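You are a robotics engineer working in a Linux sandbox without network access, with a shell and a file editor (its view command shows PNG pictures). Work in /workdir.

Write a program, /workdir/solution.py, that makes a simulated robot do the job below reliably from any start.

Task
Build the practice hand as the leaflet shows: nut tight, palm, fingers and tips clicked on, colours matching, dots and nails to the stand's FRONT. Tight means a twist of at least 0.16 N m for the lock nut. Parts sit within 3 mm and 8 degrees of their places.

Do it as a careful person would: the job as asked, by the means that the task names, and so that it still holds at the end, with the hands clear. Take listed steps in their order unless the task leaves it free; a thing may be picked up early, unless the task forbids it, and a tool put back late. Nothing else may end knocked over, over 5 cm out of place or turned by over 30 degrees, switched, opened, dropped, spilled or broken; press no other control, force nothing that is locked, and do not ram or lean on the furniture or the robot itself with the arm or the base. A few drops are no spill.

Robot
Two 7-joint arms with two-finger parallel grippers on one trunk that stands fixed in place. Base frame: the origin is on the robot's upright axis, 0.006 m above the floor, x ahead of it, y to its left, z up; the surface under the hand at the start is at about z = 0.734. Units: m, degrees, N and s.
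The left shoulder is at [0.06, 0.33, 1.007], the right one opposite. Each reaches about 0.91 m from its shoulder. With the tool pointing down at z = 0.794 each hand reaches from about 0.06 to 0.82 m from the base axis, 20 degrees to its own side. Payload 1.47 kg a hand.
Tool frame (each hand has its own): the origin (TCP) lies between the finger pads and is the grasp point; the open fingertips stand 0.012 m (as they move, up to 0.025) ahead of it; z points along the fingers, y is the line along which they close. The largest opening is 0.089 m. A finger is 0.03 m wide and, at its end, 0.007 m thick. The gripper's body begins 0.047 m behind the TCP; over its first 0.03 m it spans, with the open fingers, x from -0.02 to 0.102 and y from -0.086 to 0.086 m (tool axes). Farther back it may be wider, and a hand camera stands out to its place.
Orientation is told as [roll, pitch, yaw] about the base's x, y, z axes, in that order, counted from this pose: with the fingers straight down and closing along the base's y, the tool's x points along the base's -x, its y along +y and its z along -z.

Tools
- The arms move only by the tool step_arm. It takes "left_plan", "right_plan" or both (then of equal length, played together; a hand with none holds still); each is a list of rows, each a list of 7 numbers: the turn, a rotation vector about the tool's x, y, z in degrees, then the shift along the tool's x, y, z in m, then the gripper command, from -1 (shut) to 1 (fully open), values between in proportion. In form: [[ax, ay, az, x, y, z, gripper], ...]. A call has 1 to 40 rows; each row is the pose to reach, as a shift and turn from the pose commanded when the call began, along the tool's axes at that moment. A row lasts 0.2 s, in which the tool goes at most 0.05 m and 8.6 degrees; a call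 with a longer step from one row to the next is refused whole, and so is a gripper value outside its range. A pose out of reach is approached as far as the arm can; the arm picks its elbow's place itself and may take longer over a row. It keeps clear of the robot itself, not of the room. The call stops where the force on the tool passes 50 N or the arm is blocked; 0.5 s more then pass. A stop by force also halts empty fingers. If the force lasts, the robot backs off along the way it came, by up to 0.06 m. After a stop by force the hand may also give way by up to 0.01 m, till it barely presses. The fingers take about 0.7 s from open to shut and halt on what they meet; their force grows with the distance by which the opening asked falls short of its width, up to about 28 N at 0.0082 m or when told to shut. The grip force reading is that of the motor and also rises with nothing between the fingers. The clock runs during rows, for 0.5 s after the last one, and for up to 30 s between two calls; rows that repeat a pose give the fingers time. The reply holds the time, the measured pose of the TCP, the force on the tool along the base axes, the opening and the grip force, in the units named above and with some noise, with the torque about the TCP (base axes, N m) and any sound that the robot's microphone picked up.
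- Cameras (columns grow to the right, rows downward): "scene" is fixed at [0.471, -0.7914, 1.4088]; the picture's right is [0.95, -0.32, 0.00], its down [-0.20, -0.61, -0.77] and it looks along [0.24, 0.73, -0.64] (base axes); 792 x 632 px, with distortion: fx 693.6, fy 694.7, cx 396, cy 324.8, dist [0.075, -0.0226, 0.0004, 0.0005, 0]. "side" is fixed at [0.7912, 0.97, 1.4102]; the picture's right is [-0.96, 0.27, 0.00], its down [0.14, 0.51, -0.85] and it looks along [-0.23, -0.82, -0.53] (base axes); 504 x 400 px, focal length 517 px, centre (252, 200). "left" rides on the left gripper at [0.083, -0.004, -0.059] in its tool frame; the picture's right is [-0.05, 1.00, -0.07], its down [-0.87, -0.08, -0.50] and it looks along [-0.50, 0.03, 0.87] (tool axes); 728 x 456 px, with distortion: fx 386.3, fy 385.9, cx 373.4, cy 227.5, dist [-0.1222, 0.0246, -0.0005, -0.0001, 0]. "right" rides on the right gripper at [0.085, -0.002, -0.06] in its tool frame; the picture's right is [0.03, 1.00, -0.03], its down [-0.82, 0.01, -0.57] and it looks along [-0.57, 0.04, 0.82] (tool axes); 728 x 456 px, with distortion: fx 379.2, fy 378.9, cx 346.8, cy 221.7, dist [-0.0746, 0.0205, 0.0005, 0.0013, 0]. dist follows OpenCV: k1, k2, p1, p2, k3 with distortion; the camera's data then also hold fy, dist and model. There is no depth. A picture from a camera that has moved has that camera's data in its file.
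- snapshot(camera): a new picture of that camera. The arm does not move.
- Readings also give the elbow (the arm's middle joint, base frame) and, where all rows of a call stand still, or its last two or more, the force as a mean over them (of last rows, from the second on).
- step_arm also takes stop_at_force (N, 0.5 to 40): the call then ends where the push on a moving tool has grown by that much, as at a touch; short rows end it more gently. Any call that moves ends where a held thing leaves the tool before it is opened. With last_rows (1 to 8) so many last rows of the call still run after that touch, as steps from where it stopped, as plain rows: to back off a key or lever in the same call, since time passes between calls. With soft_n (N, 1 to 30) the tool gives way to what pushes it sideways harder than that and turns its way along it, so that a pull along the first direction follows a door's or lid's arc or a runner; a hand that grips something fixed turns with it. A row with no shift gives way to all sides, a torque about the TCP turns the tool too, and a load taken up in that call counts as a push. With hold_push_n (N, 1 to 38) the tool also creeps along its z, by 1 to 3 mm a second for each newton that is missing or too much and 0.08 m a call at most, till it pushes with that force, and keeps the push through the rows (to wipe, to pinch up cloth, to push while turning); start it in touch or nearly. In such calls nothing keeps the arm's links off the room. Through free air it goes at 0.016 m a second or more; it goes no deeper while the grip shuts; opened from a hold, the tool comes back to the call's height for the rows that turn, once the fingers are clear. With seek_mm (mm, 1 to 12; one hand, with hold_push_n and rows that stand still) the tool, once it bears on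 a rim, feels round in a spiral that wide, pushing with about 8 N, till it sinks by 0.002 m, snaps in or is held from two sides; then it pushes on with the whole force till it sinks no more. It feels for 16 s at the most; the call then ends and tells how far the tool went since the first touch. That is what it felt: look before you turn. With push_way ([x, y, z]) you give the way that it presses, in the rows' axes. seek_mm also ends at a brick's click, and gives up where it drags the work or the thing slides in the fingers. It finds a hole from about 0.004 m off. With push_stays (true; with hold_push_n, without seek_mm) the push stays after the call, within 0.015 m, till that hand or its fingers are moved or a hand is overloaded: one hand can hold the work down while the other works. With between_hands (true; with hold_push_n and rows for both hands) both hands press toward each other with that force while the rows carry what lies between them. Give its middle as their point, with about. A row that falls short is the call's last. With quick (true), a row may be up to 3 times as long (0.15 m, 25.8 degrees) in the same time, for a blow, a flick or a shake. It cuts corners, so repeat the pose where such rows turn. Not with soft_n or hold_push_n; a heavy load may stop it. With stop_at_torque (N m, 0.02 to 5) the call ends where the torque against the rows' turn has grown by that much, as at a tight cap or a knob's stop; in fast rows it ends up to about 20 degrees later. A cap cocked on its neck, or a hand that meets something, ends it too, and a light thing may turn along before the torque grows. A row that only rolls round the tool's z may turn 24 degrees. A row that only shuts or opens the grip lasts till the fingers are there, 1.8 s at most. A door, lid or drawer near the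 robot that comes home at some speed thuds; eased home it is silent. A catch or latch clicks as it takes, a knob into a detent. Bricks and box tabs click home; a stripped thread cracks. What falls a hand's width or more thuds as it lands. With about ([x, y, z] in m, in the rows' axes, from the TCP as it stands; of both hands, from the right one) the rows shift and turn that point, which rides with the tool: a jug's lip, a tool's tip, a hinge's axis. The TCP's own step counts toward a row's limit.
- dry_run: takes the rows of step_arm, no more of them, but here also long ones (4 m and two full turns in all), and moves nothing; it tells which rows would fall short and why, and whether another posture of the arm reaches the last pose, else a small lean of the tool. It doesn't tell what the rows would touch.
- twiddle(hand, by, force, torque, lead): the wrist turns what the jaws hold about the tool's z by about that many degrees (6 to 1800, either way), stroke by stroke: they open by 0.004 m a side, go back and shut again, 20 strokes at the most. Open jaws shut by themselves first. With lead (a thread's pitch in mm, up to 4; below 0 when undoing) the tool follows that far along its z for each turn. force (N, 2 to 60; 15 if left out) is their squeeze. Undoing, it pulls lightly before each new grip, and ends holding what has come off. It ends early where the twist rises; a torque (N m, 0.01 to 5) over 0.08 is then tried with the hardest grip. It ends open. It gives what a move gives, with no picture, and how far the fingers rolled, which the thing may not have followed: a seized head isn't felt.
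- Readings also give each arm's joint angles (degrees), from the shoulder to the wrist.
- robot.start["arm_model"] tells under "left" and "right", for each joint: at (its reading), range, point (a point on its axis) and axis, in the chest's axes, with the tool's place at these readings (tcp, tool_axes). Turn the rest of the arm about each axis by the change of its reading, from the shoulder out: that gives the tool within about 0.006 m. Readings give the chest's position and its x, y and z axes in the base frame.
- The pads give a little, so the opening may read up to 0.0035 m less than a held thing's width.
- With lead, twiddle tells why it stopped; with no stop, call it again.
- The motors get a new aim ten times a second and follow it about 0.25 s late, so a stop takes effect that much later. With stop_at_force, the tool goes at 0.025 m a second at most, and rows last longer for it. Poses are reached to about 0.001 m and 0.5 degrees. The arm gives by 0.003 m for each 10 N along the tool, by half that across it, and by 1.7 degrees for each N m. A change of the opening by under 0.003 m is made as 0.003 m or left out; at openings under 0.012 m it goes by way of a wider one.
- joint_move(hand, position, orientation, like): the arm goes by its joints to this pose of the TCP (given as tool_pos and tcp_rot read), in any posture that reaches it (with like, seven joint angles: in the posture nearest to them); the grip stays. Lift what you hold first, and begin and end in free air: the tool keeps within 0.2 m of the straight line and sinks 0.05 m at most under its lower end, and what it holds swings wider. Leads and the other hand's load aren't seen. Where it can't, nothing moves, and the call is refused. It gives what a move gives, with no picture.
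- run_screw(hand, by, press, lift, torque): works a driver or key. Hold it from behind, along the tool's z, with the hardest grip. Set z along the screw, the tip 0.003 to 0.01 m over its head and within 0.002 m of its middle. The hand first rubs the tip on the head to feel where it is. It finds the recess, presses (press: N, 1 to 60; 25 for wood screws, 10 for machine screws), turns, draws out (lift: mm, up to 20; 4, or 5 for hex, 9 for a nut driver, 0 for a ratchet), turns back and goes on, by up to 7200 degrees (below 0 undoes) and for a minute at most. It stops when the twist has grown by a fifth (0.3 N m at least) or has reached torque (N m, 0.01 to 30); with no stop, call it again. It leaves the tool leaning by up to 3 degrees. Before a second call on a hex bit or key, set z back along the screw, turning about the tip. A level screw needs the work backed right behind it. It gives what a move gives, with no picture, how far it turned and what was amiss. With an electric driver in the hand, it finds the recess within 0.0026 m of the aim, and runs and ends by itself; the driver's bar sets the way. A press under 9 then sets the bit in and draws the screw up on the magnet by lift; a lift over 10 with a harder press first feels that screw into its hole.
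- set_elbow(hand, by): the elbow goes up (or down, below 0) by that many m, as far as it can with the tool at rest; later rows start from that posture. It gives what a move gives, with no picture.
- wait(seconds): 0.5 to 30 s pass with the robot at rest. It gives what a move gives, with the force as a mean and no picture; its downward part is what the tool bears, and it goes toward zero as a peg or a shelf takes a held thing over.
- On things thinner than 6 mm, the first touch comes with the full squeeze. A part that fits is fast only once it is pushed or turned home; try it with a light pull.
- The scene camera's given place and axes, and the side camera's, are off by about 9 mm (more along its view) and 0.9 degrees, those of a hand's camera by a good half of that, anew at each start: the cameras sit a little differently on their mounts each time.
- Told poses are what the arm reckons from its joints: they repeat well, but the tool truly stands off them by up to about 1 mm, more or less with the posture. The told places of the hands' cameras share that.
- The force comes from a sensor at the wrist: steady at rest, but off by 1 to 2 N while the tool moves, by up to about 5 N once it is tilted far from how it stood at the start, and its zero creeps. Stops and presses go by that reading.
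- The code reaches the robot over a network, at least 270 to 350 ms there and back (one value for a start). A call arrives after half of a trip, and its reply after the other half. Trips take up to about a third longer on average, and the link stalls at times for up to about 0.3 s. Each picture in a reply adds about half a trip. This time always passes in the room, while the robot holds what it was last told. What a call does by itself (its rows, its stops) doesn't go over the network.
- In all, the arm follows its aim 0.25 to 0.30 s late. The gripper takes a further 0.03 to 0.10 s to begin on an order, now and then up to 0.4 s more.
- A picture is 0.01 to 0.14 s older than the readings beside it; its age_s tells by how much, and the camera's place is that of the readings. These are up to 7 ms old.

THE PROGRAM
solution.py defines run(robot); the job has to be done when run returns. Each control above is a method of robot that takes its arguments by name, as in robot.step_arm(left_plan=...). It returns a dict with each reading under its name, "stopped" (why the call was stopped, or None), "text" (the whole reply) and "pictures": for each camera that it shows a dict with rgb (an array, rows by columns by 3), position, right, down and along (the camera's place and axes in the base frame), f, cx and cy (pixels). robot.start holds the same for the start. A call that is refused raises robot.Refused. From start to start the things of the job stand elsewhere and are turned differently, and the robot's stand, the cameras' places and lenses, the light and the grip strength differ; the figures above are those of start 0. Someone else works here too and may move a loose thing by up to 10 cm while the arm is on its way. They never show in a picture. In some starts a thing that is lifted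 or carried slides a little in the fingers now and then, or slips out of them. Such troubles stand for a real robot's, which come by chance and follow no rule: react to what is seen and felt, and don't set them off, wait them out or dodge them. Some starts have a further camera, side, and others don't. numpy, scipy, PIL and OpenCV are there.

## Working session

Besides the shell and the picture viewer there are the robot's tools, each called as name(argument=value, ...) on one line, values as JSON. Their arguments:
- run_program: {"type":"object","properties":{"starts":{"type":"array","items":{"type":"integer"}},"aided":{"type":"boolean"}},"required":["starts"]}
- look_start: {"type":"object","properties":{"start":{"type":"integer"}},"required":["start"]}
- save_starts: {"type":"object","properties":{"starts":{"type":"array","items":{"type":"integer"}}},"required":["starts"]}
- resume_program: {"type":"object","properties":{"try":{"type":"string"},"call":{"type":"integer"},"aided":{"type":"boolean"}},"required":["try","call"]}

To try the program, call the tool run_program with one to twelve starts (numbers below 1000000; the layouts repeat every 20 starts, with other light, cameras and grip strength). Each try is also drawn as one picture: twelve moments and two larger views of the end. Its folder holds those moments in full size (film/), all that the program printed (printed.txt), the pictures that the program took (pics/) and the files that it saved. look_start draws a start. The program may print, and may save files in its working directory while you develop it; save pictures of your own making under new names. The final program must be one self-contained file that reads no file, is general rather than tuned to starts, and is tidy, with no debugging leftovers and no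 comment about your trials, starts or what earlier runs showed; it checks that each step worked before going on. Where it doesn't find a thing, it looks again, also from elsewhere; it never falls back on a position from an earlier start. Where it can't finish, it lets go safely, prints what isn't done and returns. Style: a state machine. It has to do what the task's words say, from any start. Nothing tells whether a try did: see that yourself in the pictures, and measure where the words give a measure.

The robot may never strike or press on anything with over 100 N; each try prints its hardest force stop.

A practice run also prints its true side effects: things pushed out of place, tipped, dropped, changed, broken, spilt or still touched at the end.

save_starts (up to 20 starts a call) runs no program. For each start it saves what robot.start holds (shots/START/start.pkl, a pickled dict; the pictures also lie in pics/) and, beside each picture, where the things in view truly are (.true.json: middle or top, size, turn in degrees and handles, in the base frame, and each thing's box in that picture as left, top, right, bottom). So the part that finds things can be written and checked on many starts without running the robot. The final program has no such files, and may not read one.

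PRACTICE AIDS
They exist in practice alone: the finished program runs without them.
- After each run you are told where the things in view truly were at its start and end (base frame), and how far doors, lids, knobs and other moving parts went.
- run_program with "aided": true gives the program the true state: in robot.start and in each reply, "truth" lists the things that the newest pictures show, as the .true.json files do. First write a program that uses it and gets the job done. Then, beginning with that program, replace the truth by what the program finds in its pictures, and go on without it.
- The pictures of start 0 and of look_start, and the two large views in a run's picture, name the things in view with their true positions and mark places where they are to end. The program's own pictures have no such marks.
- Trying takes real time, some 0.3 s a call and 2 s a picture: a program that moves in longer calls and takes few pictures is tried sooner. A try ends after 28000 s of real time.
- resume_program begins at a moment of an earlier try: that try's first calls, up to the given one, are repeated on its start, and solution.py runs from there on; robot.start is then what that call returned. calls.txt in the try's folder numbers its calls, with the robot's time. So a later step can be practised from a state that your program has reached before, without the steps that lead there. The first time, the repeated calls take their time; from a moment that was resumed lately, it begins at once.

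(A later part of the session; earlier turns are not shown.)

```bash
cd /workdir && cat src/l_grasp.py src/m_planner.py; cat dev/logger.py dev/resume.py dev/L.sh dev/ed.py
```

```text
# ---------------------------------------------------------------- grasps

SIDEWAYS, DEPTHS = np.arange(-32, 33.0), np.arange(-20, 37.0)
MARGIN, PAD_CORNER = 1.8, 3.85
PICK_SPARE, RELEASE_SPARE, LIFT = 12, 6, 40
FIRM, LIGHT = 0.55, 0.25


class Approach:
    """One way in which the jaws can come at a handle; how deep and how far sideways they go is still open."""

    def __init__(self, shape, handle, R):
        middle = handle.points.mean(0)
        span = (shape.below(handle.top) - middle) @ R[:, 1]
        self.handle, self.width = handle, np.ptp(span)
        self.base = pose(R, middle + R @ [0, midway(span), -fingertip(min(self.width, FULL_OPEN))])
        self.askew = 2 * abs(shape.keyed * R[0, 1] * R[1, 1]) + 6 * abs(R[2, 1]) * norm(R[:2, 1])

    @cached_property
    def cover(self):
        """How well the pads cover the handle, for each of the SIDEWAYS and DEPTHS."""
        x, _, z = ((self.handle.points - self.handle.points.mean(0)) @ self.base[:3, :3]).T
        covered = within(SIDEWAYS[:, None] - x, -13, 13, 2) @ within(DEPTHS - z[:, None], 3, 34, 2)
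        return np.float16(np.minimum(covered / self.handle.enough, 1) - 0.002 * np.hypot(SIDEWAYS[:, None], DEPTHS - 12))


@lru_cache(maxsize=1)
def square_approaches(shape):
    """The approaches in which the jaws close across a shape's axis."""
    return [Approach(shape, handle, rot(2, roll) @ rot(1, tilt) @ TOOL_DOWN)
            for handle in shape.handles for roll in handle.rolls for tilt in handle.tilts]


def level_approaches(shape, up):
    """The approaches in which the jaws close level on a resting shape, even if they then turn it."""
    ways = (Approach(shape, handle, frame(up, X + 0.1 * Y) @ rot(2, roll) @ rot(1, tilt) @ TOOL_DOWN)
            for handle in shape.handles for roll in range(0, 360, 10) for tilt in range(-60, 61, 10))
    return [approach for approach in ways if approach.width < FULL_OPEN - 8]


@dataclass
class Grasp:
    """The tool's pose in a part's axes, the points and width between the jaws, and how far back they are clear."""
    pose: np.ndarray
    body: np.ndarray
    width: float
    back: float
    merit: float


class Site:
    """A part in one pose, with what stands around it. The part comes or goes from rise above."""

    def __init__(self, bench, part, T, spare, rise=LIFT, things=None):
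        self.bench, self.pose, self.spare, self.rise, self.shape = bench, T, spare, rise, part.shape
        floor = grid(*[np.arange(-54, 55, 3)] * 2).reshape(-1, 3) + apply(T, part.shape.middle)
        floor[:, 2] = bench.ground(floor)
        self.level = floor[:, 2].min()
        things = bench.things([part]) if things is None else things
        around = apply(inv(T), np.vstack([apply(P, s.cloud) for s, P in things] + [floor[floor[:, 2] > self.level]]))
        self.around, self.approaches, self.known = around[norm(around) < 230], square_approaches(part.shape), {}

    def ground_depths(self, approach, boxes):
        T = self.pose @ approach.base
        pads, rest = np.split(apply(T, box_corners(boxes)).reshape(-1, 3), [16])
        rest = rest[apply(inv(self.bench.board), rest + 8 * T[:3, 2])[:, 1] > TABLE_EDGE]
        rounding = PAD_CORNER * (abs(T[2, 0]) + abs(T[2, 2]) - np.hypot(T[2, 0], T[2, 2]))
        gap = min(pads[:, 2].min() + rounding - self.level, (rest[:, 2] - self.bench.ground(rest)).min(initial=1e3) - 2)
        return (gap - MARGIN + SIDEWAYS * T[2, 0]) / max(-T[2, 2], 0.01)

    def depths(self, approach):
        """How deep the jaws can come in freely, for each of the SIDEWAYS."""
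        if approach not in self.known:
            boxes = gripper_boxes(round(approach.width), round(approach.width + self.spare))
            limit = self.ground_depths(approach, boxes)
            if limit.max() > DEPTHS[0]:
                own, around = (apply(inv(approach.base), points) for points in (self.shape.cloud, self.around))
                own[:, 1] = np.maximum(abs(own[:, 1]) - MARGIN - 0.3, 0)
                x, y, z = np.r_[own, around].T.copy()
                for low, high in boxes + [[-MARGIN], [MARGIN]]:
                    near = (y > low[1]) & (y < high[1]) & (x > low[0] - 32) & (x < high[0] + 32) & (z < high[2] + 40)
                    off = x[near, None] - SIDEWAYS
                    first = np.where((off > low[0]) & (off < high[0]), z[near, None], 1e3).min(0, initial=1e3)
                    limit = np.minimum(limit, first - high[2])
            self.known[approach] = limit
        return self.known[approach]

    def poses(self, grasp):
        """The tool's poses before the part, at it, and with the part raised."""
        T = self.pose @ grasp.pose
        return [T @ shift(-grasp.back * Z), T, shift(self.rise * Z) @ T]


def best_grasp(approach, sites, least):
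    """The best grasp of an approach that is free at all the sites and covers enough, or None."""
    limit, shape = np.inf, sites[0].shape
    for site in sites:
        limit = np.minimum(limit, site.depths(approach))
        free = (DEPTHS <= limit[:, None]) & (approach.cover > least)
        if not free.any():
            return None
    slack = np.clip(ndimage.minimum_filter1d(limit, 5)[:, None] - DEPTHS, -2, 3)
    merit = np.where(free, approach.cover + 0.02 * slack, -1)
    i, j = np.unravel_index(merit.argmax(), merit.shape)
    G = approach.base @ shift([SIDEWAYS[i], 0, DEPTHS[j]])
    inside = fingertip(approach.width) - apply(inv(G), shape.corners)[:, 2].min()
    slant = abs((sites[0].pose @ G)[2, 1])
    return Grasp(G, shape.below(approach.handle.top), approach.width, inside + 18, merit[i, j] - 0.12 * approach.askew - 0.4 * slant)


# ---------------------------------------------------------------- planning how a part gets to its seat

@dataclass
class Move:
    """One hand takes a part, starting from a posture, and brings it to a goal."""
    hand: str
    grasp: Grasp
    posture: np.ndarray
    goal: Site
    cost: float


@dataclass
class Plan:
    """The next move, which ends on the seat, on the board, or where the other hand takes the part over."""
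    move: Move
    seats: bool = False
    takeover: Move = None
    meeting: np.ndarray = None


def cheapest(moves):
    return min(moves, key=lambda move: move.cost, default=None)


def free_spots(bench, part, ys, most):
    """Places on the board, well apart, where a part is clear of other things and near both arms."""
    spots = apply(bench.board, grid(range(-330, 331, 10), ys).reshape(-1, 3))
    taken = np.vstack([apply(T, shape.sketch) for shape, T in bench.things([part])])
    room = cdist(spots[:, :2], taken[:, :2]).min(1)
    merit = np.minimum(room, 60) - 0.06 * norm(spots[:, :2] - [400, 60]) + 4 * part.setbacks * DICE.random(len(spots))
    merit[room < 14 + 0.8 * part.shape.radius] = -np.inf
    for _ in range(most):
        if np.isfinite(merit.max()):
            yield spots[merit.argmax()]
            merit[norm(spots - spots[merit.argmax()]) < 70] = -np.inf


def ups(shape, rests):
    """The directions in a shape that may point up as it lies in some of its rests."""
    rolls = (0, 180) if shape is PALM else range(0, 360, 5)
    return [(rot(0, tilt) @ rot(2, roll))[2] for tilt, _ in rests for roll in rolls]


def lying_sites(bench, part, up):
    """For a few free spots, the part resting there at several turns, with a direction of it up."""
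    shape, R = part.shape, frame(up, X + 0.1 * Y).T
    laid = pose(R, -R @ shape.middle * [1, 1, 0] - (shape.corners @ up).min() * Z)
    for spot in free_spots(bench, part, range(round(shape.radius) - 100, 40, 10), 4):
        yield [Site(bench, part, pose(rot(2, yaw), spot) @ laid, PICK_SPARE) for yaw in range(0, 360, 40)]


def resting_site(mover, hand):
    """Where a hand can lay its part down, however that sits in the jaws."""
    hold = mover.holds[hand]
    shape, gripper = hold.part.shape, apply(inv(hold.pose), gripper_shape(round(hold.width)).corners)
    up = max(ups(shape, shape.rests), key=lambda up: min((gripper @ up).min() - (shape.corners @ up).min(), 1) + 0.5 * up[2])
    for sites in lying_sites(mover.bench, hold.part, up):
        costs = [mover.posture(hand, shift(s.rise * Z) @ s.pose @ inv(hold.pose), s.pose @ inv(hold.pose))[1] for s in sites]
        if np.isfinite(min(costs)):
            return sites[np.argmin(costs)]
    raise Trouble(f"no place to lay the {hold.part.name} down")


class Planner:
    """Plans for one part where it now lies. After setbacks it also chooses what is not quite the best."""

    def __init__(self, mover, part):
        self.mover, self.bench, self.arms, self.part = mover, mover.bench, mover.rig.arms, part
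        self.gauges, self.sifted = {}, set()
        self.here = Site(self.bench, part, part.pose, PICK_SPARE)
        seat = self.bench.seat(part)
        self.seats = [Site(self.bench, part, seat @ pose(rot(2, yaw)), RELEASE_SPARE, self.bench.summit() + 16 - seat[2, 3])
                      for yaw in ([0] if part.shape.keyed else range(0, 360, 40))]

    def reach(self, hand, poses, opening, near, beside=None):
        """The posture at the first of some poses and its cost, if the arm is free all along them."""
        posture, cost = self.mover.posture(hand, *poses, near=near)
        if posture is None:
            return None, np.inf
        beside = self.mover.homes[OTHER[hand]] if beside is None else beside
        key = hand, round(opening), tuple(beside)
        if key not in self.gauges:
            self.gauges[key] = self.mover.gauge(hand, opening, beside)
        balls = self.mover.links(hand, posture)[1][8:] + poses[1][:3, 3] - poses[0][:3, 3]
        corners = apply(poses[1], box_corners(gripper_boxes(round(opening), round(opening))[2:]))
        if min(self.bench.room(corners), self.bench.room(balls) - LINK_RADIUS, self.gauges[key](posture)) < 2:
            return None, np.inf
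        crouch = max(self.bench.board[2, 3] + 150 - balls[:, 2].min(), 0) / 30
        return posture, cost + crouch + max(max(self.arms[hand].stretch(T) for T in poses) - 590, 0) / 20

    def stretches(self, approach, sites, hands=HANDS):
        """The hands that may reach an approach at all the sites, each with how far it has to stretch."""
        tools = [site.pose @ approach.base for site in sites]
        if max(T[2, 2] for T in tools) > 0.05:
            return []
        return [(hand, stretch) for hand in hands if (stretch := max(map(self.arms[hand].stretch, tools))) < 655]

    def grasps(self, sites, least, hands=HANDS, reached=slice(None), most=1000):
        """The hands and grasps that may suit the sites, the most promising first; most limits how many are tried."""
        first, options = sites[0], []
        if first not in self.sifted:
            self.sifted.add(first)
            first.approaches = [a for a in first.approaches if self.stretches(a, [first]) and best_grasp(a, [first], LIGHT)]
        reachable = [(a, stretches) for a in first.approaches if (stretches := self.stretches(a, sites[reached], hands))]
        for approach, stretches in reachable[::len(reachable) // most + 1]:
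            if grasp := best_grasp(approach, sites, least):
                grasp.merit += 0.025 * min(self.part.setbacks, 5) * DICE.normal()
                options += [(max(stretch - 560, 0) / 40 - 5 * grasp.merit, hand, grasp) for hand, stretch in stretches]
        return [option[1:] for option in sorted(options, key=itemgetter(0))]

    def moves(self, source, goal, grasps):
        """The moves from one site to another that the arms can make with some grasps."""
        for hand, grasp in grasps:
            posture, cost = self.reach(hand, source.poses(grasp), grasp.width + PICK_SPARE, self.mover.homes[hand])
            if posture is not None:
                cost += self.reach(hand, goal.poses(grasp)[::-1], grasp.width, posture)[1]
                if np.isfinite(cost):
                    yield Move(hand, grasp, posture, goal, cost - 5 * grasp.merit)

    def best_move(self, source, goals, least, among=5):
        return cheapest(move for goal in goals
                        for move in itertools.islice(self.moves(source, goal, self.grasps([source, goal], least)), among))

    def by_standing(self):
        """A plan that stands the part on the board so that it can be seated from there.

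        Near the table's edge even a level gripper has room to do that.
        """
        moves, seat = [], self.seats[0]
        for spot in (*free_spots(self.bench, self.part, range(-70, 41, 10), 3), *free_spots(self.bench, self.part, (-108, -100), 5)):
            for yaw in range(-180, 180, 20):
                site = Site(self.bench, self.part, pose(self.bench.board[:3, :3] @ rot(2, yaw), spot), PICK_SPARE)
                move = self.best_move(self.here, [site], LIGHT, 3)
                onward = move and next(self.moves(site, seat, self.grasps([seat, site], FIRM, most=40)), None)
                if onward or move and self.part.pose[2, 2] < 0.9:
                    move.cost += (onward.cost if onward else 4) + (yaw / 180) ** 2
                    moves.append(move)
            if any(move.cost < 3 for move in moves):
                break
        return moves and Plan(cheapest(moves))

    def by_moving_closer(self):
        """A plan that lays the part, as it lies, in a free place near the arms."""
        shape, up = self.part.shape, self.part.pose[2, :3]
        source = copy(self.here)
        source.approaches = self.here.approaches + level_approaches(shape, up)
        for sites in lying_sites(self.bench, self.part, max(ups(shape, shape.rests[:2]), key=up.dot)):
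            move = norm(apply(sites[0].pose, shape.middle) - self.part.centre) > 40 and self.best_move(source, sites, LIGHT)
            if move:
                return Plan(move)
        return None

    def meeting(self, giver, given, taken):
        """The postures in which one hand offers the part and the other waits before it, and their cost."""
        taker, options = OTHER[giver], []
        for x, way, roll in itertools.product((-130, 130), BEARINGS[::3], range(0, 360, 45)):
            R = frame(way, X) @ rot(2, roll)
            T = pose(R, apply(self.bench.board, [x, -50, 150]) - R @ self.part.shape.middle)
            offer, take = T @ given.pose, T @ taken.pose
            stretches = np.array([self.arms[giver].stretch(offer), self.arms[taker].stretch(take)])
            if max(offer[2, 2], take[2, 2]) < 0.1 and stretches.max() < 610:
                options.append((abs(stretches - 450).max(), offer, take))
        for _, offer, take in sorted(options, key=itemgetter(0)):
            first, cost = self.reach(giver, [offer, offer @ shift(-given.back * Z)], given.width, self.mover.homes[giver])
            if first is not None:
                second, more = self.reach(taker, [take @ shift(-taken.back * Z), take], taken.width + 2 * PICK_SPARE,
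                                          self.mover.homes[taker], first)
                if second is not None:
                    yield first, second, cost + more

    def by_handing_over(self):
        """A plan in which one hand picks the part up and the other takes it from there to the seat."""
        plans = []
        for giver, given in self.grasps([self.here], FIRM)[:12]:
            posture, cost = self.reach(giver, self.here.poses(given), given.width + PICK_SPARE, self.mover.homes[giver])
            if posture is None:
                continue
            taker, gripper = OTHER[giver], gripper_shape(round(given.width + RELEASE_SPARE))
            held = shift(1e3 * Z) @ self.here.pose
            aloft = Site(self.bench, self.part, held, 2 * PICK_SPARE,
                         things=[(gripper, held @ given.pose @ shift(step)) for step in (5 * X, -5 * X, -30 * Z)])
            onward = ((seat, taken, self.reach(taker, seat.poses(taken)[::-1], taken.width, self.mover.homes[taker])[1])
                      for seat in self.seats for _, taken in self.grasps([seat, aloft], FIRM, [taker], slice(1)))
            for seat, taken, more in itertools.islice((o for o in onward if np.isfinite(o[2])), 4):
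                for first, second, effort in itertools.islice(self.meeting(giver, given, taken), 4):
                    total = cost + more + effort + abs(first - posture).max() / 150 - 5 * (given.merit + taken.merit)
                    plans.append(Plan(Move(giver, given, posture, aloft, total), False, Move(taker, taken, second, seat, 0), first))
        return min(plans, key=lambda plan: plan.move.cost, default=None)

    def on_its_seat(self):
        """A move that grips the part where it sits on its seat."""
        move = self.best_move(self.here, [self.here], LIGHT)
        if move is None:
            raise Trouble(f"no way to grip the {self.part.name} on its seat")
        return move

    def plan(self):
        move = self.best_move(self.here, self.seats, FIRM, 4 + 12 // len(self.seats))
        plan = Plan(move, seats=True) if move else self.by_standing() or self.by_handing_over() or self.by_moving_closer()
        if plan is None:
            raise Trouble(f"no way to grip the {self.part.name}")
        return plan



# ---- dev logging
import pickle as _pk, time as _tm, traceback as _tb
import threading as _th, os as _os
def _bark():
    print('WATCHDOG', file=_L, flush=True); import faulthandler; faulthandler.dump_traceback(_L); _os._exit(3)
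def watchdog(s):
    t = _th.Timer(s, _bark); t.daemon = True; t.start()
watchdog(4200)
_L = open('log.txt', 'w'); _S = dict(n=0, views=0, truth={}); _C = open('calls.pkl', 'wb')
np.set_printoptions(precision=1, suppress=True, linewidth=200)
def LOG(*a): print(*a, file=_L, flush=True)
_NAMES = {'collar': 'wrist collar', 'sleeve': 'wrist sleeve', 'nut': 'lock nut', 'palm': 'practice palm'}
for _d in DIGITS:
    _NAMES[_d.name + ' finger'] = 'practice thumb' if _d.name == 'thumb' else f'practice {_d.name} finger'; _NAMES[_d.name + ' tip'] = f'{_d.colour} nail fingertip'
def _call(self, control, _f=Rig.call, **a):
    _S['n'] += 1
    try: r = _f(self, control, **a)
    except Trouble as e: LOG(_S['n'], 'REFUSED', e, 'like' in a and (self.joints(a['hand']).round().tolist(), np.round(a['like']).tolist())); raise
    for t in r.get('truth') or []: _S['truth'][t['name']] = t
    if control != 'snapshot': _pk.dump((_S['n'], control, a, {k: x for k, x in r.items() if k not in ('pictures', 'truth')}), _C); _C.flush()
    if control == 'snapshot': _S['pic'] = r['pictures'][a['camera']]; return r
    if control == 'wait' and a['seconds'] == 0.5: return r
    h = a.get('hand') or ('left' if 'left_plan' in a else 'right')
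    opts = {k: (np.round(v, 2).tolist() if isinstance(v, (list, float)) else v) for k, v in a.items() if k not in ('hand', 'position', 'orientation', 'like', 'left_plan', 'right_plan', 'push_way', 'about')}
    extra = {k: v for k, v in r.items() if not k.startswith(('left', 'right', 'chest', 'stopped ', 'stops so')) and k not in ('text', 'pictures', 'truth', 'time_s') and v}
    if 'stopped' in extra: extra['stopped'] = extra['stopped'].split('; the commanded')[0].replace('the force on the tool changed by as much as was asked', 'touch').replace('stopped in ', '').replace(f' ({h} hand)', '')
    if control == 'joint_move' and abs(self.joints(h) - a['like']).max() > 8: extra['differs'] = (self.joints(h) - a['like']).round()
    LOG(f"  {_S['n']} t{r['time_s']:.0f} {control[:5]} {h[0]}", self.tool(h)[:3, 3], 'F', self.force(h), f"Tz{r[h + '_torque'][2]:.2f} w{self.opening(h):.1f}", opts or '', extra or '')
    return r
Rig.call = _call
def _snap(self, hand, _f=Cameras.snap):
    v = _f(self, hand); v.id = _S['n']; m = _S['mover']
    rec = dict(pic=dict(_S['pic'], rgb=cv2.imencode('.png', v.rgb)[1]), hand=hand, joints=v.joints, pose=v.pose, tool=v.tool, grey=v.grey.copy(), truth=dict(_S['truth']),
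               tools={h: self.rig.tool(h) for h in HANDS}, openings={h: self.rig.opening(h) for h in HANDS}, board=m.bench.board,
               stand=m.bench.stand, greys={h: g.copy() for h, g in self.greys.items()}, parts=[(p.pose, int(p.stage)) for p in m.bench.parts], holds={h: x and (x.part.name, x.pose, x.width) for h, x in m.holds.items()},
               mounts=dict(self.mounts), zeros={h: self.rig.arms[h].zeros for h in HANDS}, reading={k: x for k, x in self.rig.reading.items() if k not in ('pictures', 'text', 'truth')})
    _pk.dump(rec, open(f"v{v.id:04d}.pkl", 'wb')); LOG(f'  {v.id} snap {hand}')
    return v
Cameras.snap = _snap
def _minit(self, *a, _f=Mover.__init__):
    _f(self, *a); _S['mover'] = self; _pk.dump(self.rig.robot.start, open('start.pkl', 'wb'))
Mover.__init__ = _minit
def TRUE(part, T):
    t = _S['truth'].get(_NAMES[part.name])
    if T is None: return 'None'
    s = f"{apply(T, part.shape.middle)} tilt {angle_between(T[:3, 2], Z):.1f} yaw {heading(T[:3, 0]):.1f}"
    return s + (f" | err {apply(T, part.shape.middle) - np.array(t['centre']) * 1e3} true tilt {t['tilt']} yaw {t['yaw']}" if t else '')
def _trace(cls, name, after=None):
    f = getattr(cls, name)
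    def g(self, *a, **k):
        t = _tm.process_time()
        if not after: LOG(name, *[x.name if isinstance(x, Part) else x for x in a if isinstance(x, (str, Part))])
        r = f(self, *a, **k)
        if after: LOG(f'{name} ({_tm.process_time() - t:.0f}s)', after(self, r, *a))
        return r
    setattr(cls, name, g)
def _mv(m):
    G = m.grasp.pose
    return f"{m.hand} merit {m.grasp.merit:.2f} th{angle_between(G[:3,2],-Z)*np.sign(G[2,0]+1e-9):.0f} ph{wrap(heading(G[:3,1])-90):.0f} w{m.grasp.width:.1f} cost {m.cost:.1f} to {m.goal.pose[:3, 3]}"
_trace(Planner, 'plan', lambda s, r: f"{s.part.name}: {_mv(r.move)} seats={r.seats} " + (_mv(r.takeover) if r.takeover else ''))
_trace(Eyes, 'inspect', lambda s, r, p: f"{p.name} {TRUE(p, p.pose)}")
_trace(Eyes, 'confirm', lambda s, r, p, h: f"{p.name} q{_S['q']:.2f} {TRUE(p, p.pose)}")
_trace(Eyes, 'sight_held', lambda s, r, h, *a: f"q{r:.2f} {TRUE(s.mover.holds[h].part, s.rig.tool(h) @ s.mover.holds[h].pose)} inhand {s.mover.holds[h].pose[:3, 3]}")
def _aim(s, r, hs):
    h = hs[0]; _S['aim'] = r @ s.mover.holds[h].pose
    return f"{len(hs)} {r[:3, 3]} move {(_S['aim'] - s.mover.held_pose(h))[:3, 3]} turn {turn_of(r @ inv(s.rig.tool(h)))}"
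_trace(Eyes, 'aim', _aim)
def _standerr(s):
    t = _S['truth'].get('practice hand stand'); T = s.bench.stand
    return f"{T[:2, 3]} {heading(T[:3, 0]):.1f} true {np.array(t['centre'][:2]) * 1e3} {t['yaw']}" if t else ''
def support(*a, _f=support):
    _S['sup'] = _f(*a); return _S['sup']
_trace(Eyes, 'track', lambda s, r, *a: f"s{_S['sup']:.2f} {_standerr(s)}")
_trace(Hands, 'slide_on', lambda s, r, h, g, k: f"{s.mover.holds[h].part.name} k{k} {r} off {(s.mover.held_pose(h) - _S['aim'])[:3, 3]}")
_trace(Hands, 'stroke', lambda s, r, *a: f"{r:.2f}")
def _release(self, h, _f=Hands.release):
    p = self.mover.holds[h].part
    LOG('release', p.name, *([f"clicks {self.rig.clicks} off", (self.mover.held_pose(h) - _S['aim'])[:3, 3]] if p.stage > 1 and 'aim' in _S else [])); return _f(self, h)
Hands.release = _release
def _state(name):
    f = getattr(Job, name)
    def g(self):
        try: return f(self)
        except Trouble as e: LOG(f"!! {name} [{self.part.name}] n{_S['n']}:", e); raise
        except Exception: LOG('!! CRASH', _tb.format_exc()); raise
    setattr(Job, name, g)
for _s in list(State)[:-1]: _state(_s.name.lower())
_trace(Eyes, 'survey', lambda s, r, *a: f"board {s.bench.board[:3, 3]} {heading(s.bench.board[:3, 0]):.1f} missing {[p.name for p in s.bench.parts if p.pose is None]}")
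_trace(Eyes, 'search', lambda s, r, p: f"{p.name} {TRUE(p, p.pose)}")
_trace(Eyes, 'on_seat', lambda s, r, p, v: f"{p.name} q{r[0]:.2f} {(inv(s.bench.seat(p)) @ r[1])[:3, 3]} {turn_of(inv(s.bench.seat(p)) @ r[1])} SEAT {TRUE(p, s.bench.seat(p))}")
for _n in ('withdraw', 'tighten', 'pick', 'set_down', 'hand_over', 'put_on'): _trace(Hands, _n)
def _match(self, *a, _f=Eyes.match):
    _S['q'] = _f(self, *a); return _S['q']
Eyes.match = _match


# ---- dev resume
class _Proxy:
    def __init__(s, robot, start): s._r, s.start = robot, start
    def __getattr__(s, k): return getattr(s._r, k)
def resumed(robot, run, k):
    d = '/workdir/runs/%03d_start%s' % (int(run.split('_')[0]), run.split('_')[1])
    r = _pk.load(open(f'{d}/v{k:04d}.pkl', 'rb'))
    job = Job(_Proxy(robot, _pk.load(open(d + '/start.pkl', 'rb')))); rig = job.mover.rig
    rig.reading = robot.start; job.bench.board = r['board']; job.bench.stand = r.get('stand', r['board']); job.eyes.cameras.mounts = r['mounts']; K = {p.name: p for p in job.bench.parts}
    for h in HANDS:
        rig.arms[h].zeros = r['zeros'][h]; x = r['holds'][h]; job.mover.holds[h] = x and Hold(K[x[0]], *x[1:])
        rig.asked[h] = 0 if x else rig.opening(h); rig.commanded[h] = rig.told(h)
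        job.eyes.cameras.greys[h][:] = r['greys'][h] if 'greys' in r else r['grey']
    for p, (T, f) in zip(job.bench.parts, r['parts']): p.pose, p.stage = T, Stage(f if 'stand' in r else 1 + 3 * f)
    job.bench.surveyed = True; _S['truth'] = r['truth']; _S['n'] = k
    return job, K
#!/bin/bash
# L.sh 14_3 : compact log
IFS=_ read a b <<< "$1"; f=$(printf "/workdir/runs/%03d_start%s/log.txt" $a $b)
awk '/^  [0-9]/{n=$1} {print (/^  /?"":n" ") $0}' $f | sed -E 's/ \([0-9]s\)//; s/ +/ /g; s/\[ /[/g; s/ \]/]/g; s/ true tilt / T /; s/ tilt / /; s/ yaw /,/g; s/stop_at_force/sf/; s/'"'"'//g; s/ finger/F/g; s/ tip/T/g'
def sub(f,a,b,n=1):
    f='/workdir/'+f;s=open(f).read(); assert a in s,(f,a); open(f,'w').write(s.replace(a,b,n))
```

```bash
cd /workdir && dev/L.sh 14_3 > /tmp/l3.txt; grep -n "put_on\|!!" /tmp/l3.txt | head -60; wc -l /tmp/l3.txt; ls runs; cat /tmp/mon.txt | tail -3; df -h /workdir | tail -1
```

```text
89:97 put_on left
154:150 put_on right
216:200 put_on left
404:357 put_on right
542:476 !! pick [thumbF] n476: the jaws missed the thumbF
569:498 put_on left
636:553 put_on left
701:606 put_on left
715:618 !! put_on [middleF] n619: joint_move was refused: it found no way there; nothing moved
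753:650 put_on left
819:704 put_on left
882:755 put_on left
946:809 !! pick [thumbT] n809: the thumbT is no longer where it was
986:847 !! pick [thumbT] n847: the thumbT is no longer where it was
1026:885 !! pick [thumbT] n885: the thumbT is no longer where it was
1066:923 !! pick [thumbT] n923: the thumbT is no longer where it was
1106:961 !! pick [thumbT] n961: the thumbT is no longer where it was
1145:998 !! pick [thumbT] n998: the thumbT is no longer where it was
1184:1035 !! pick [thumbT] n1035: the thumbT is no longer where it was
1223:1072 !! pick [thumbT] n1072: the thumbT is no longer where it was
1262:1109 !! pick [thumbT] n1109: the thumbT is no longer where it was
1297:1142 !! pick [thumbT] n1142: the thumbT is no longer where it was
1335:1178 !! pick [thumbT] n1178: the thumbT is no longer where it was
1375:1216 !! pick [thumbT] n1216: the thumbT is no longer where it was
1461:1294 put_on right
1493:1316 !! put_on [thumbT] n1316: the thumbT cant be lined up in this grip
1543:1359 put_on right
1696:1476 !! put_on [thumbT] n1476: the thumbT doesnt go on
1745:1518 put_on right
1898:1635 !! put_on [thumbT] n1635: the thumbT doesnt go on
1919 /tmp/l3.txt
002_start0
003_start0
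004_start0
006_start20
006_start21
006_start26
007_start10
007_start11
007_start12
007_start14
007_start17
007_start2
007_start3
007_start4
007_start5
007_start7
007_start8
007_start9
008_start0
008_start2
008_start7
009_start2
009_start3
009_start7
010_start2
010_start3
010_start7
011_start2
012_start2
013_start2
014_start14
014_start3
014_start4
014_start5
19:19:46 359 3625 0.02 19/00:04:31 
19:21:47 311 3672 0.00 19/00:04:31 
19:23:47 305 3679 0.00 19/00:04:32 
/dev/vda        252G  3.7G   78G   5% /
```

```bash
cd /workdir && cat src/g_calibrate.py src/j_find.py; cat dev/rp.py dev/s1.py dev/i1.py
```

```text
# ---------------------------------------------------------------- where the hand cameras truly sit

def tie_points(views):
    """Features seen in two views: the views' indices, and the sight lines in each camera's axes."""
    sift, features, ties = cv2.SIFT_create(1200, contrastThreshold=0.012, enable_precise_upscale=True), [], []
    for view in views:
        keys, codes = sift.detectAndCompute(cv2.cvtColor(view.rgb, cv2.COLOR_RGB2GRAY), 1 - view.covered(view.blockers, 40))
        features.append((view.rays([k.pt for k in keys]), np.sqrt(codes / codes.sum(1, keepdims=True))))
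    for i, j in itertools.combinations(range(len(views)), 2):
        gaps = np.sqrt(np.maximum(2 - 2 * features[i][1] @ features[j][1].T, 0))
        match, two = gaps.argmin(1), np.partition(gaps, 1, axis=1)
        good = (two[:, 0] < 0.72 * two[:, 1]) & (gaps.argmin(0)[match] == np.arange(len(match)))
        ties.append(np.c_[np.tile([i, j], (good.sum(), 1)), features[i][0][good], features[j][0][match[good]]])
    ties = np.vstack(ties)
    return ties[:, :2].astype(int), ties[:, 2:].reshape(-1, 2, 3)


def misses(poses, pairs, rays):
    """By what angle each pair of sight lines fails to meet."""
    a, b = np.einsum("nkij,nkj->kni", poses[pairs, :3, :3], rays)
    base = poses[pairs[:, 1], :3, 3] - poses[pairs[:, 0], :3, 3]
    n, m = np.cross(base, a), np.cross(base, b)
    return np.degrees((n * b).sum(1) / (np.hypot(norm(n), norm(m)) + 1e-9))


class Cameras:
    """Takes pictures with the hand cameras and corrects their told places."""

    def __init__(self, rig):
        self.rig = rig
        self.told = {h: inv(rig.tool(h)) @ View(rig.robot.start["pictures"][h]).told for h in HANDS}
        self.mounts = dict(self.told)
        self.greys = {h: np.full(3, 130.0) for h in HANDS}

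    def snap(self, hand):
        view = View(self.rig.call("snapshot", camera=hand)["pictures"][hand], hand, self.rig.joints(hand))
        view.grey = self.greys[hand]
        view.blockers = [(gripper_shape(round(self.rig.opening(h)), h != hand), self.rig.tool(h)) for h in HANDS]
        return self.place(view)

    def place(self, view):
        view.tool = view.told @ inv(self.told[view.hand]) @ self.rig.arms[view.hand].correction(view.joints)
        view.pose = view.tool @ self.mounts[view.hand]
        return view


class Calibration:
    """Finds the cameras' mounts and the joints' zero errors from views taken with open jaws."""

    SPREAD = np.repeat([0.6, 7, 0.1] * 2, [3, 3, 7] * 2)

    def __init__(self, cameras, views):
        self.cameras, self.views, self.pads = cameras, views, open_pads_shape()
        self.errors = np.zeros(len(self.SPREAD))
        self.pairs, self.rays = tie_points(views)
        self.adjust([], (24, 12, 6, 4), with_outlines=False)
        for hand, errors in zip(HANDS, self.errors.reshape(2, -1)):
            own = [self.from_tool(view) for view in views if view.hand == hand]
            errors[3:6] -= refine(self.pads, WORLD, own, (0, 0, 0, 9, 9, 9), reaches=(28, 18, 10, 6, 3))[:3, 3]
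        self.adjust([], (8, 4, 3, 2))

    def from_tool(self, view):
        view = copy(view)
        view.pose, view.blockers = self.cameras.mounts[view.hand], []
        return view

    def assume(self, x, things):
        """Puts a set of errors into force. Returns each sighting as a view, a shape and a pose."""
        errors, moves = np.split(x, [len(self.errors)])
        for hand, e in zip(HANDS, errors.reshape(2, -1)):
            self.cameras.mounts[hand] = pose(turn(e[:3]), e[3:6]) @ self.cameras.told[hand]
            self.cameras.rig.arms[hand].zeros = e[6:]
        things = [(shape, T @ pose(turn(m[:3]), m[3:])) for (shape, T), m in zip(things, moves.reshape(-1, 6))]
        return ([(view, *thing) for view in map(self.cameras.place, self.views) for thing in things]
                + [(self.from_tool(view), self.pads, WORLD) for view in self.views])

    def adjust(self, things, reaches, with_outlines=True):
        """Fits the errors, and the poses of the things in view, the first of which is level. Returns those poses."""
        spread = np.r_[self.SPREAD, np.full(6 * len(things), 3.0)]
        spread[len(self.SPREAD):][:2] = 1e-3
        x = np.r_[self.errors, np.zeros(6 * len(things))]
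        for reach in reaches:
            marks = self.measure(self.assume(x, things), things, reach) if with_outlines else {}

            def misfits(x):
                sightings = self.assume(x, things)
                return np.concatenate([((sightings[k][0].project(points, sightings[k][2]) - pixels) * normals).sum(1)
                                       for k, (points, normals, pixels, _) in marks.items()]
                                      + [6.5 * misses(np.array([v.pose for v in self.views]), self.pairs, self.rays)])

            misfit = misfits(x)
            slopes = np.array([(misfits(x + d) - misfit) * 100 for d in 0.01 * np.eye(len(x))]).T
            trust = np.concatenate([mark[3] for mark in marks.values()] + [np.full(len(self.pairs), 2.0)])
            x += robust_step(slopes, -misfit, trust, reach, spread, x)
        self.errors = x[:len(self.errors)]
        return [T for _, _, T in self.assume(x, things)[:len(things)]]

    def measure(self, sightings, things, reach):
        """The outline points of each sighting, with the edges found for them."""
        marks = {}
        for k, (view, shape, T) in enumerate(sightings):
            points, normals = outline(shape, T, view, [t for t in things if t[0] is not shape and shape is not self.pads])
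            if len(points) > 3:
                offset, clear = edges(view, view.project(points, T), normals, reach)
                marks[k] = (points, normals, view.project(points, T) + normals * offset[:, None],
                            clear * (0.2 if shape is self.pads else 0.7))
        return marks


# ---------------------------------------------------------------- finding the stand

YAWS = np.arange(-180, 180, 0.5)


def grid(xs, ys, z=0.0):
    return np.stack(np.meshgrid(xs, ys, [z]), -1)[:, :, 0].astype(float)


def colours_at(view, points):
    """The colours that a view has at points, and which of them it really shows."""
    pixels = view.project(points)
    at = np.clip(pixels, 0, view.size - 1).astype(int)
    return view.sample(pixels), view.inside(pixels) & view.free[at[..., 1], at[..., 0]]


def dark_discs(views):
    """Likely places of the stand's foot: a dull dark disc within a duller, brighter ring."""
    radius = norm(grid(*[np.arange(-100, 101, 5)] * 2))
    masks = [m.astype(np.float32) / m.sum() for m in ((radius > 30) & (radius < 57), (radius > 68) & (radius < 95))]
    places = np.array([grid(np.arange(350, 1050, 5), np.arange(-600, 700, 5), z) for z in range(730, 795, 8)])
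    total, count = np.zeros(places.shape[:3]), np.full(places.shape[:3], 2.0)
    for view, (k, level) in itertools.product(views, enumerate(places)):
        colours, shown = colours_at(view, level)
        light = np.log(colours + 0.05)
        disc, around = (cv2.filter2D(np.dstack([value * shown, shown]), -1, mask)
                        for value, mask in zip((light.max(-1), np.minimum(light.min(-1), 0.2)), masks))
        weight = np.minimum(disc[..., 1], around[..., 1]) > 0.7
        total[k] += weight * (around[..., 0] / (around[..., 1] + 1e-3) - disc[..., 0] / (disc[..., 1] + 1e-3))
        count[k] += weight
    merit = total / count
    peaks = merit == ndimage.maximum_filter(merit, (19, 21, 21))
    return places[peaks][np.argsort(-merit[peaks])[:4]] - 9 * Z


def lettering(views, foot):
    """For each of the YAWS of the stand, how much the views show of the word FRONT where it would then be."""
    word = np.zeros(len(YAWS))
    for view in views:
        colours, shown = colours_at(view, foot + box(range(-18, 19), (-48, -45, -42), (FOOT_TOP,)) @ rot(2, -YAWS))
        word += abs(np.diff(colours[..., 1].reshape(len(YAWS), -1, 3), axis=1)).mean((1, 2)) * shown.all(1)
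    return word


def board_yaw(views, foot):
    """The turn at which the board's rim best follows the pictures, with the word FRONT ahead of the rod."""
    xs, ys = np.arange(-360, 361, 30), np.arange(-110, 131, 30)
    rim = np.array([np.r_[box(xs, np.add(BOARD_Y, (-d, d)), (0,)), box(np.add(BOARD_X, (-d, d)), ys, (0,))] for d in (-9, 9)])
    merit, word = np.zeros(len(YAWS)), lettering(views, foot)
    for view in views:
        colours, shown = colours_at(view, foot + np.einsum("aij,bkj->abki", rot(2, YAWS), rim))
        merit += (np.minimum(norm((colours[:, 0] - colours[:, 1]) @ CONTRAST), 0.3) * shown.all(1)).sum(1)
    return YAWS[np.argmax(merit * (word >= np.roll(word, len(YAWS) // 2)))]


def find_board(views):
    """The pose of the board, with its origin under the stand's rod, or None."""
    for foot in dark_discs(views):
        T = refine(STAND, shift(foot), views, (0, 0, 0, 9, 9, 9), reaches=(12, 8, 5))
        T = pose(rot(2, board_yaw(views, T[:3, 3])), T[:3, 3])
        T = refine(BOARD, T, views, (0, 0, 2, 5, 5, 5), reaches=(8, 5, 3, 2, 2))
        if min(support(BOARD, T, views), support(STAND, T, views)) > 0.35:
            return T
    return None


def find_stand(views, built, last):
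    """The pose of the stand, with what is built on it, after it has left its last pose; or None."""
    for foot in dark_discs(views):
        T = refine(STAND, pose(last[:3, :3], [*foot[:2], last[2, 3]]), views, (0, 0, 0, 9, 9, 0), reaches=(12, 8, 5, 3))
        yaw = YAWS[ndimage.gaussian_filter1d(lettering(views, T[:3, 3]), 12, mode="wrap").argmax()]
        if abs(wrap(yaw - heading(last[:3, 0]))) > 4:
            T = pose(rot(2, yaw), T[:3, 3])
        fits = [refine(built, T @ pose(rot(2, turned)), views, (0, 0, 3, 2, 2, 0), reaches=(6, 3, 2))
                for turned in ((0, -12, 12, -24, 24) if built.marks else (0,))]
        merit, T = max(((support(built, T, views), T) for T in fits), key=itemgetter(0))
        if merit > 0.3:
            return T
    return None


from data import *
class Stub(Replay):
    def __init__(s,run):
        n=int(run.split('start')[1]);f=run+'/start.pkl'
        s.start=pickle.load(open(f if os.path.exists(f) else f'/workdir/shots/{n}/start.pkl','rb'))
def rdir(run): return run if '/' in run else '/workdir/runs/%03d_start%s'%(int(run.split('_')[0]),run.split('_')[1])
def rec(run,k): return pickle.load(open(f'{rdir(run)}/v{k:04d}.pkl','rb'))
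def ids(run): return sorted(int(f[-8:-4]) for f in glob.glob(rdir(run)+'/v0*.pkl')+glob.glob(rdir(run)+'/v1*.pkl')+glob.glob(rdir(run)+'/v2*.pkl'))
def getview(run,k):
    r=rec(run,k);v=View(dict(r['pic'],rgb=cv2.imdecode(r['pic']['rgb'],1)),r['hand'],r['joints']);v.pose,v.tool,v.grey=r['pose'],r['tool'],r['grey']
    v.blockers=[(gripper_shape(round(r['openings'][h]),h!=v.hand),r['tools'][h]) for h in HANDS];v.rec=r;v.id=k
    return v
def state(run,k):
    r=rec(run,k);rig=Rig(Stub(rdir(run)));kit=make_kit();bench=Bench(kit);mover=Mover(rig,bench);eyes=Eyes(mover)
    rig.reading=r['reading'];bench.board=r['board'];bench.stand=r.get('stand',r['board']);eyes.cameras.mounts=r['mounts'];K={p.name:p for p in kit}
    for h in HANDS:
        rig.arms[h].zeros=r['zeros'][h];x=r['holds'][h];mover.holds[h]=x and Hold(K[x[0]],*x[1:])
    for p,(T,f) in zip(kit,r['parts']): p.pose,p.stage=T,Stage(f if 'stand' in r else 1+3*f)
    return eyes,K,{n:r['truth'].get(m) for n,m in NAMES.items()}
def M(ims,cols,labels=None): mont(ims,cols,'/workdir/v/m.png',labels=labels)
from rp import *
def crop(v,things,c,half,px=420,draw=True):
    m=v.project(c);s=px/(2*half*v.focal[0]/norm(c-v.pose[:3,3]))
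    im=cv2.warpAffine(v.rgb,np.array([[s,0,px/2-s*m[0]],[0,s,px/2-s*m[1]]]),(px,px),flags=cv2.INTER_CUBIC)
    for sh,T in things if draw else []:
        P,N=outline(sh,T,v,[t for t in things if t[0] is not sh])
        for q in (v.project(P,T)-m)*s+px/2: cv2.circle(im,(int(q[0]*16),int(q[1]*16)),14,(0,255,0),-1,cv2.LINE_AA,4)
    return im
if __name__=='__main__':
  ims=[]
  for a in sys.argv[1:]:
    run,k=a.split(':');k=int(k);eyes,K,TR=state(run,k);v=getview(run,k);held=eyes.held()
    ims.append(crop(v,held+eyes.bench.things(),held[0][1][:3,3]+5*Z,35,400))
  M(ims,min(4,len(ims)),sys.argv[1:])
from s1 import *
import re
def inspections(run):
    out=[];snaps=[]
    for l in open(rdir(run)+'/log.txt'):
        m=re.match(r'  (\d+) snap',l)
        if m: snaps.append(int(m.group(1)));continue
        if l.startswith('  ') or l.startswith('match'): continue
        m=re.match(r'inspect \(\d+s\) ([a-z ]+) \[',l) or re.match(r'!! locate \[([a-z ]+)\].*seemed',l)
        if m and snaps: out.append((m.group(1),snaps[-4:]))
        snaps=[]
    return out
def redo(run,name,ks):
    eyes,K,TR=state(run,ks[-1]);views=[getview(run,k) for k in ks];p=K[name];T0=p.pose
    eyes.close_views=lambda *a,**k:views
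    try: eyes.inspect(p)
    except Trouble as e: return eyes,p,None,views,TR[name],T0
    return eyes,p,p.pose,views,TR[name],T0
if __name__=='__main__':
  ims=[];lab=[]
  for run in sys.argv[1:]:
    for name,ks in inspections(run):
        if ' ' not in name or run=='14_3' and 800<ks[0]<1250: continue
        t=time.time();eyes,p,T,views,tr,T0=redo(run,name,ks)
        if T is None: print(run,ks,name,'none');continue
        ag=agreement(p.shape,T,views,eyes.bench.things([p]));c=[k for k in ag if k not in STRESS][0]
        err=wrap(heading(T[:3,0])-tr['yaw'])
        print(run,ks,name,f"t{angle_between(T[:3,2],Z):.0f} e{err:.0f} q{eyes.match(p,views):.2f}",ag[c].round(),f'{time.time()-t:.1f}s', f"before {wrap(heading(T0[:3,0])-tr['yaw']):.0f}")
        if abs(err)>8: ims+=[show(p.shape,T,v,260) for v in views];lab+=[f'{run}:{k}' for k in ks]
  if ims: M(ims,6,lab)
```

```bash
cd /workdir && sed -n '575,612p;1543,1610p' /tmp/l3.txt | cut -c1-190
```

```text
 504 t959 step_ l [699.3 -0.2 933.3] F [-0.3 0.2 -0.8] Tz-0.02 w19.6 {sf: 5.0} 
 505 t960 joint r [524.9 -354.1 1069.8] F [1.1 0. 0.9] Tz-0.01 w38.5 
 506 t962 joint r [582.7 -270.6 1037.7] F [1.2 0.2 0.6] Tz-0.04 w38.5 
 507 t964 joint r [610. -146. 1002.6] F [1. 0.2 0.8] Tz-0.03 w38.5 {differs: array([-18., -0., 18., 0., -1., 0., 0.])}
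 508 t965 joint r [586.1 1. 966.2] F [0.7 -0.5 0.7] Tz0.07 w38.5 
 510 snap left
 511 snap right
511 track s0.78 [693.4 62.9] -85.6 true [693. 63.] -86.0
511 sight_held q0.31 [698.8 2.8 916.9] 0.2,-86.1 | err [-0.2 -0.2 0.9] T 0,-86.0 inhand [-18. -0.1 31.3]
511 aim 2 [698.5 -0.8 914.8] move [-0.6 -0.7 -18.5] turn [0.2 -0.1 0.4]
 512 t969 step_ l [698.8 -1. 929.3] F [-0.7 0.2 -0.7] Tz0.02 w19.6 {sf: 5.0} 
 513 snap left
 514 snap right
514 track s0.79 [693.4 62.9] -85.9 true [693. 63.] -86.0
514 sight_held q0.31 [698.4 1.8 912.8] 0.2,-86.1 | err [0.4 0.8 -0.2] T 0,-85.0 inhand [-18.1 -0.1 31.3]
514 aim 2 [698.4 -0.8 914.3] move [-0.4 0.3 -15.1] turn [0.2 -0.1 0.2]
 515 t972 step_ l [698.8 -0.9 929.5] F [-0.8 0.3 -0.6] Tz0.02 w19.6 {sf: 5.0} 
 516 t978 step_ l [698.7 -0.7 916.1] F [-0.6 0.7 -0.3] Tz-0.01 w19.6 {sf: 4} {stopped: row 29: touch}
 517 t980 step_ l [698.7 -0.8 916.] F [-1.1 0.8 2.1] Tz-0.01 w19.6 
517 slide_on thumbF k0 True off [0.3 -0.1 1.8]
 518 t982 step_ l [698.7 -0.8 916.] F [-2.1 1.4 4.4] Tz-0.01 w19.6 
 519 t984 step_ l [698.8 -0.9 915.9] F [-4.8 3.6 8.1] Tz-0.01 w19.6 
 520 t986 step_ l [698.8 -1. 915.9] F [-3.9 3.7 10.9] Tz-0.02 w19.6 
 521 t988 step_ l [699.3 -1.5 915.6] F [-5.3 3.5 15.1] Tz0.00 w19.6 
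 522 t989 step_ l [699.1 -2.9 915.5] F [-4.7 3. 18.6] Tz-0.03 w19.6 
 523 t991 step_ l [698.9 -4.7 914.] F [-3.9 2.1 22.6] Tz0.05 w19.6 {heard: snap}
 524 t993 step_ l [698.8 -1.7 914.1] F [-2.5 2.2 16.9] Tz-0.03 w19.6 
524 release thumbF clicks 1 off [0.3 -0.9 -0.1]
 525 t995 step_ l [698.9 -1. 914.2] F [-0.8 0.1 -0.7] Tz0.00 w26.8 
 526 t999 step_ l [697.8 19.7 957.7] F [-0.7 0.4 -0.8] Tz0.01 w26.4 {sf: 10} 
 527 snap left
 528 snap right
528 track s0.77 [693.6 62.8] -85.9 true [693. 62.] -86.0
528 on_seat thumbF q0.71 [-0. -0.1 0.2] [-0.1 -0.1 0.3] SEAT [698. 1.9 897.8] 0.0,-85.9 | err [-0. -0.1 -0.2] T 0,-85.0
 529 t1002 joint r [609.7 -145.6 1005.4] F [1.1 -0.1 0.6] Tz-0.02 w38.5 
 530 t1004 joint r [580.6 -271. 1041.] F [1.2 -0.1 0.8] Tz-0.03 w38.5 
 531 t1006 joint r [523.2 -354.8 1071.3] F [1.1 0.3 0.4] Tz-0.02 w38.5 
 532 t1007 joint r [460.2 -397. 1097.3] F [0.8 0.4 0.7] Tz-0.02 w38.5 
1359 put_on right
 1360 t2493 joint r [533.5 126.3 981.2] F [0.9 -0.9 0.2] Tz0.07 w18.7 
 1361 t2495 joint r [696.5 -8.6 1037.1] F [0.9 -1.1 0.] Tz0.13 w18.7 
 1363 snap right
1363 sight_held q0.47 [698.5 3.3 1020.9] 1.5,-91.0 | err [0.5 0.3 -0.1] T 2,-90.0 inhand [-17.7 0.1 30.]
 1364 t2502 step_ r [698.1 -11.3 957.2] F [0.7 -0.7 0.1] Tz0.11 w18.7 {sf: 5.0} 
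 1365 t2504 joint l [514.4 341.4 1076.] F [-0.7 1.4 -2.1] Tz-0.13 w27.9 
 1366 t2506 joint l [566.9 255.2 1054.7] F [-0.8 0.8 -1.8] Tz-0.12 w27.9 
 1367 t2508 joint l [598.3 135.9 1028.2] F [-0.3 1.5 -2.1] Tz-0.15 w27.9 {differs: array([-9., -0., 9., 0., -0., 0., 0.])}
 1368 t2509 joint l [587.7 -15.1 992.9] F [-1.1 1.5 -2.3] Tz-0.21 w27.9 
 1370 snap right
 1371 snap left
1371 track s0.79 [694.3 62.3] -85.3 true [694. 62.] -86.0
1371 sight_held q0.53 [698.6 0.5 941.3] 2.2,-85.2 | err [0.6 -0.5 0.3] T 2,-85.0 inhand [-17.2 -0.3 29.7]
1371 aim 2 [697.7 -10.1 940.2] move [0.4 0.3 -16.8] turn [-2. -0.7 -0.2]
 1372 t2514 step_ r [698.5 -10.1 952.4] F [0.6 -0.8 0.2] Tz0.08 w18.7 {sf: 5.0} 
 1373 snap right
 1374 snap left
1374 track s0.79 [694.4 62.3] -85.3 true [694. 62.] -86.0
1374 sight_held q0.60 [699.5 1.4 937.1] 1.1,-84.7 | err [0.5 -0.6 0.1] T 0,-85.0 inhand [-16.9 -0.6 29.6]
1374 aim 2 [697.4 -9.8 940.4] move [-0.3 -0.1 -12.2] turn [-0.6 -1. -0.8]
 1375 t2516 step_ r [697.4 -9.8 952.7] F [0.8 -1.1 -0.1] Tz0.11 w18.7 {sf: 5.0} 
 1376 t2520 step_ r [697.9 -10. 947.9] F [1.1 -0.6 0.9] Tz0.10 w18.7 {sf: 4} {stopped: row 14: touch}
 1377 t2522 step_ r [698. -9.9 947.9] F [0.3 -2.9 2.6] Tz0.11 w18.7 
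 1378 t2523 step_ r [698. -9.1 951.9] F [0.9 -1.4 0.] Tz0.13 w18.7 {sf: 15} 
1378 slide_on thumbT k0 False off [0.7 0.8 11.6]
 1379 snap right
 1380 snap left
1380 track s0.78 [694.4 62.4] -85.3 true [694. 62.] -86.0
1380 sight_held q0.60 [699.8 2.4 936.2] 1.7,-85.2 | err [0.8 -0.6 0.2] T 1,-87.0 inhand [-17.1 -0.9 29.8]
1380 aim 2 [696.4 -10.2 940.7] move [-0.6 -0.9 -11.1] turn [0.4 -1.7 -0.2]
 1381 t2526 step_ r [696.3 -9.6 952.4] F [1.1 -1.1 0.2] Tz0.15 w18.7 {sf: 5.0} 
 1382 t2529 step_ r [697. -9.9 948.] F [1.2 -1.1 0.9] Tz0.12 w18.7 {sf: 4} {stopped: row 14: touch}
 1383 t2531 step_ r [697.1 -9.8 948.] F [0.6 -2.8 2.6] Tz0.14 w18.7 
 1384 t2533 step_ r [696.7 -9.3 951.9] F [1.1 -1.1 -0.1] Tz0.16 w18.7 {sf: 15} 
1384 slide_on thumbT k0 False off [0.1 0.8 11.1]
 1385 t2534 step_ r [696.2 -9.7 951.8] F [0.8 -1.7 -0.2] Tz0.10 w18.7 {sf: 5.0} 
 1386 t2537 step_ r [696.8 -9.9 948.3] F [0.9 -3.1 1.2] Tz0.12 w18.7 {sf: 4} {stopped: row 12: touch}
 1387 t2539 step_ r [696.8 -9.9 948.3] F [0.6 -4.2 1.5] Tz0.12 w18.7 
 1388 t2541 step_ r [696.1 -9.2 952.] F [0.7 -1.1 0.1] Tz0.10 w18.7 {sf: 15} 
1388 slide_on thumbT k1 False off [-1.4 1.2 11.3]
 1389 t2542 step_ r [694.5 -9.8 952.3] F [1. -0.8 0.1] Tz0.15 w18.7 {sf: 5.0} 
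 1390 t2546 step_ r [695. -10.3 947.4] F [1.3 -0.8 1.3] Tz0.14 w18.5 {sf: 4} {stopped: row 14: touch}
 1391 t2548 step_ r [695. -10.4 947.4] F [0.9 -0.8 2.9] Tz0.14 w18.5 
 1392 t2550 step_ r [694.5 -10.1 952.3] F [1. -1.1 0.] Tz0.15 w18.5 {sf: 15} 
1392 slide_on thumbT k2 False off [-0.9 -0.2 11.6]
 1393 t2551 step_ r [696.7 -8.7 951.6] F [0.7 -1.2 0.2] Tz0.10 w18.5 {sf: 5.0} 
 1394 t2554 step_ r [696.5 -8.6 949.5] F [0.5 -1. 0.9] Tz0.09 w18.5 {sf: 4} {stopped: row 11: touch}
 1395 t2556 step_ r [696.5 -8.7 949.5] F [0.5 -1. 2.4] Tz0.09 w18.5 
 1396 t2557 step_ r [696.5 -8.8 951.3] F [0.6 -0.7 0.] Tz0.10 w18.5 {sf: 15} 
1396 slide_on thumbT k3 False off [0.2 1.3 10.6]
 1397 t2559 step_ r [696.3 -11.1 952.5] F [0.7 -1.1 0.] Tz0.09 w18.5 {sf: 5.0} 
 1398 t2562 step_ r [696.8 -10.8 947.4] F [1.4 -0.5 0.8] Tz0.10 w18.5 {sf: 4} {stopped: row 15: touch}
 1399 t2564 step_ r [696.1 -11.2 948.] F [0.6 -1. 2.9] Tz0.11 w18.5 
 1400 t2566 step_ r [695.3 -11.7 952.] F [0.8 -1.4 0.2] Tz0.11 w18.5 {sf: 15} 
1400 slide_on thumbT k4 False off [-2.1 -1.4 11.3]
 1401 t2567 step_ r [695.8 -11.6 951.9] F [0.7 -0.8 0.2] Tz0.12 w18.5 {sf: 5.0} 
 1402 t2571 step_ r [695.5 -11.4 948.2] F [0.7 -0.8 1.] Tz0.11 w18.5 {sf: 4} {stopped: row 13: touch}
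 1403 t2572 step_ r [695.5 -11.4 948.2] F [0.4 -1.2 2.8] Tz0.12 w18.5 
 1404 t2574 step_ r [696.2 -11.7 952.1] F [0.7 -1.2 0.] Tz0.11 w18.5 {sf: 15} 
1404 slide_on thumbT k5 False off [0.7 -1.8 11.4]
 1405 t2575 step_ r [696.3 -8.8 951.7] F [1.1 -0.9 0.3] Tz0.14 w18.5 {sf: 5.0} 
 1406 t2579 step_ r [697.2 -9.8 948.4] F [0.8 -0.9 1.3] Tz0.09 w18.5 {sf: 4} {stopped: row 13: touch}
 1407 t2581 step_ r [697.2 -9.7 948.4] F [-0.1 -2.2 3.1] Tz0.10 w18.5 
 1408 t2582 step_ r [696.5 -9.6 951.5] F [0.3 -0.9 -0.1] Tz0.07 w18.5 {sf: 15} 
1408 slide_on thumbT k6 False off [0.1 0.6 10.8]
 1409 snap right
 1410 snap left
```

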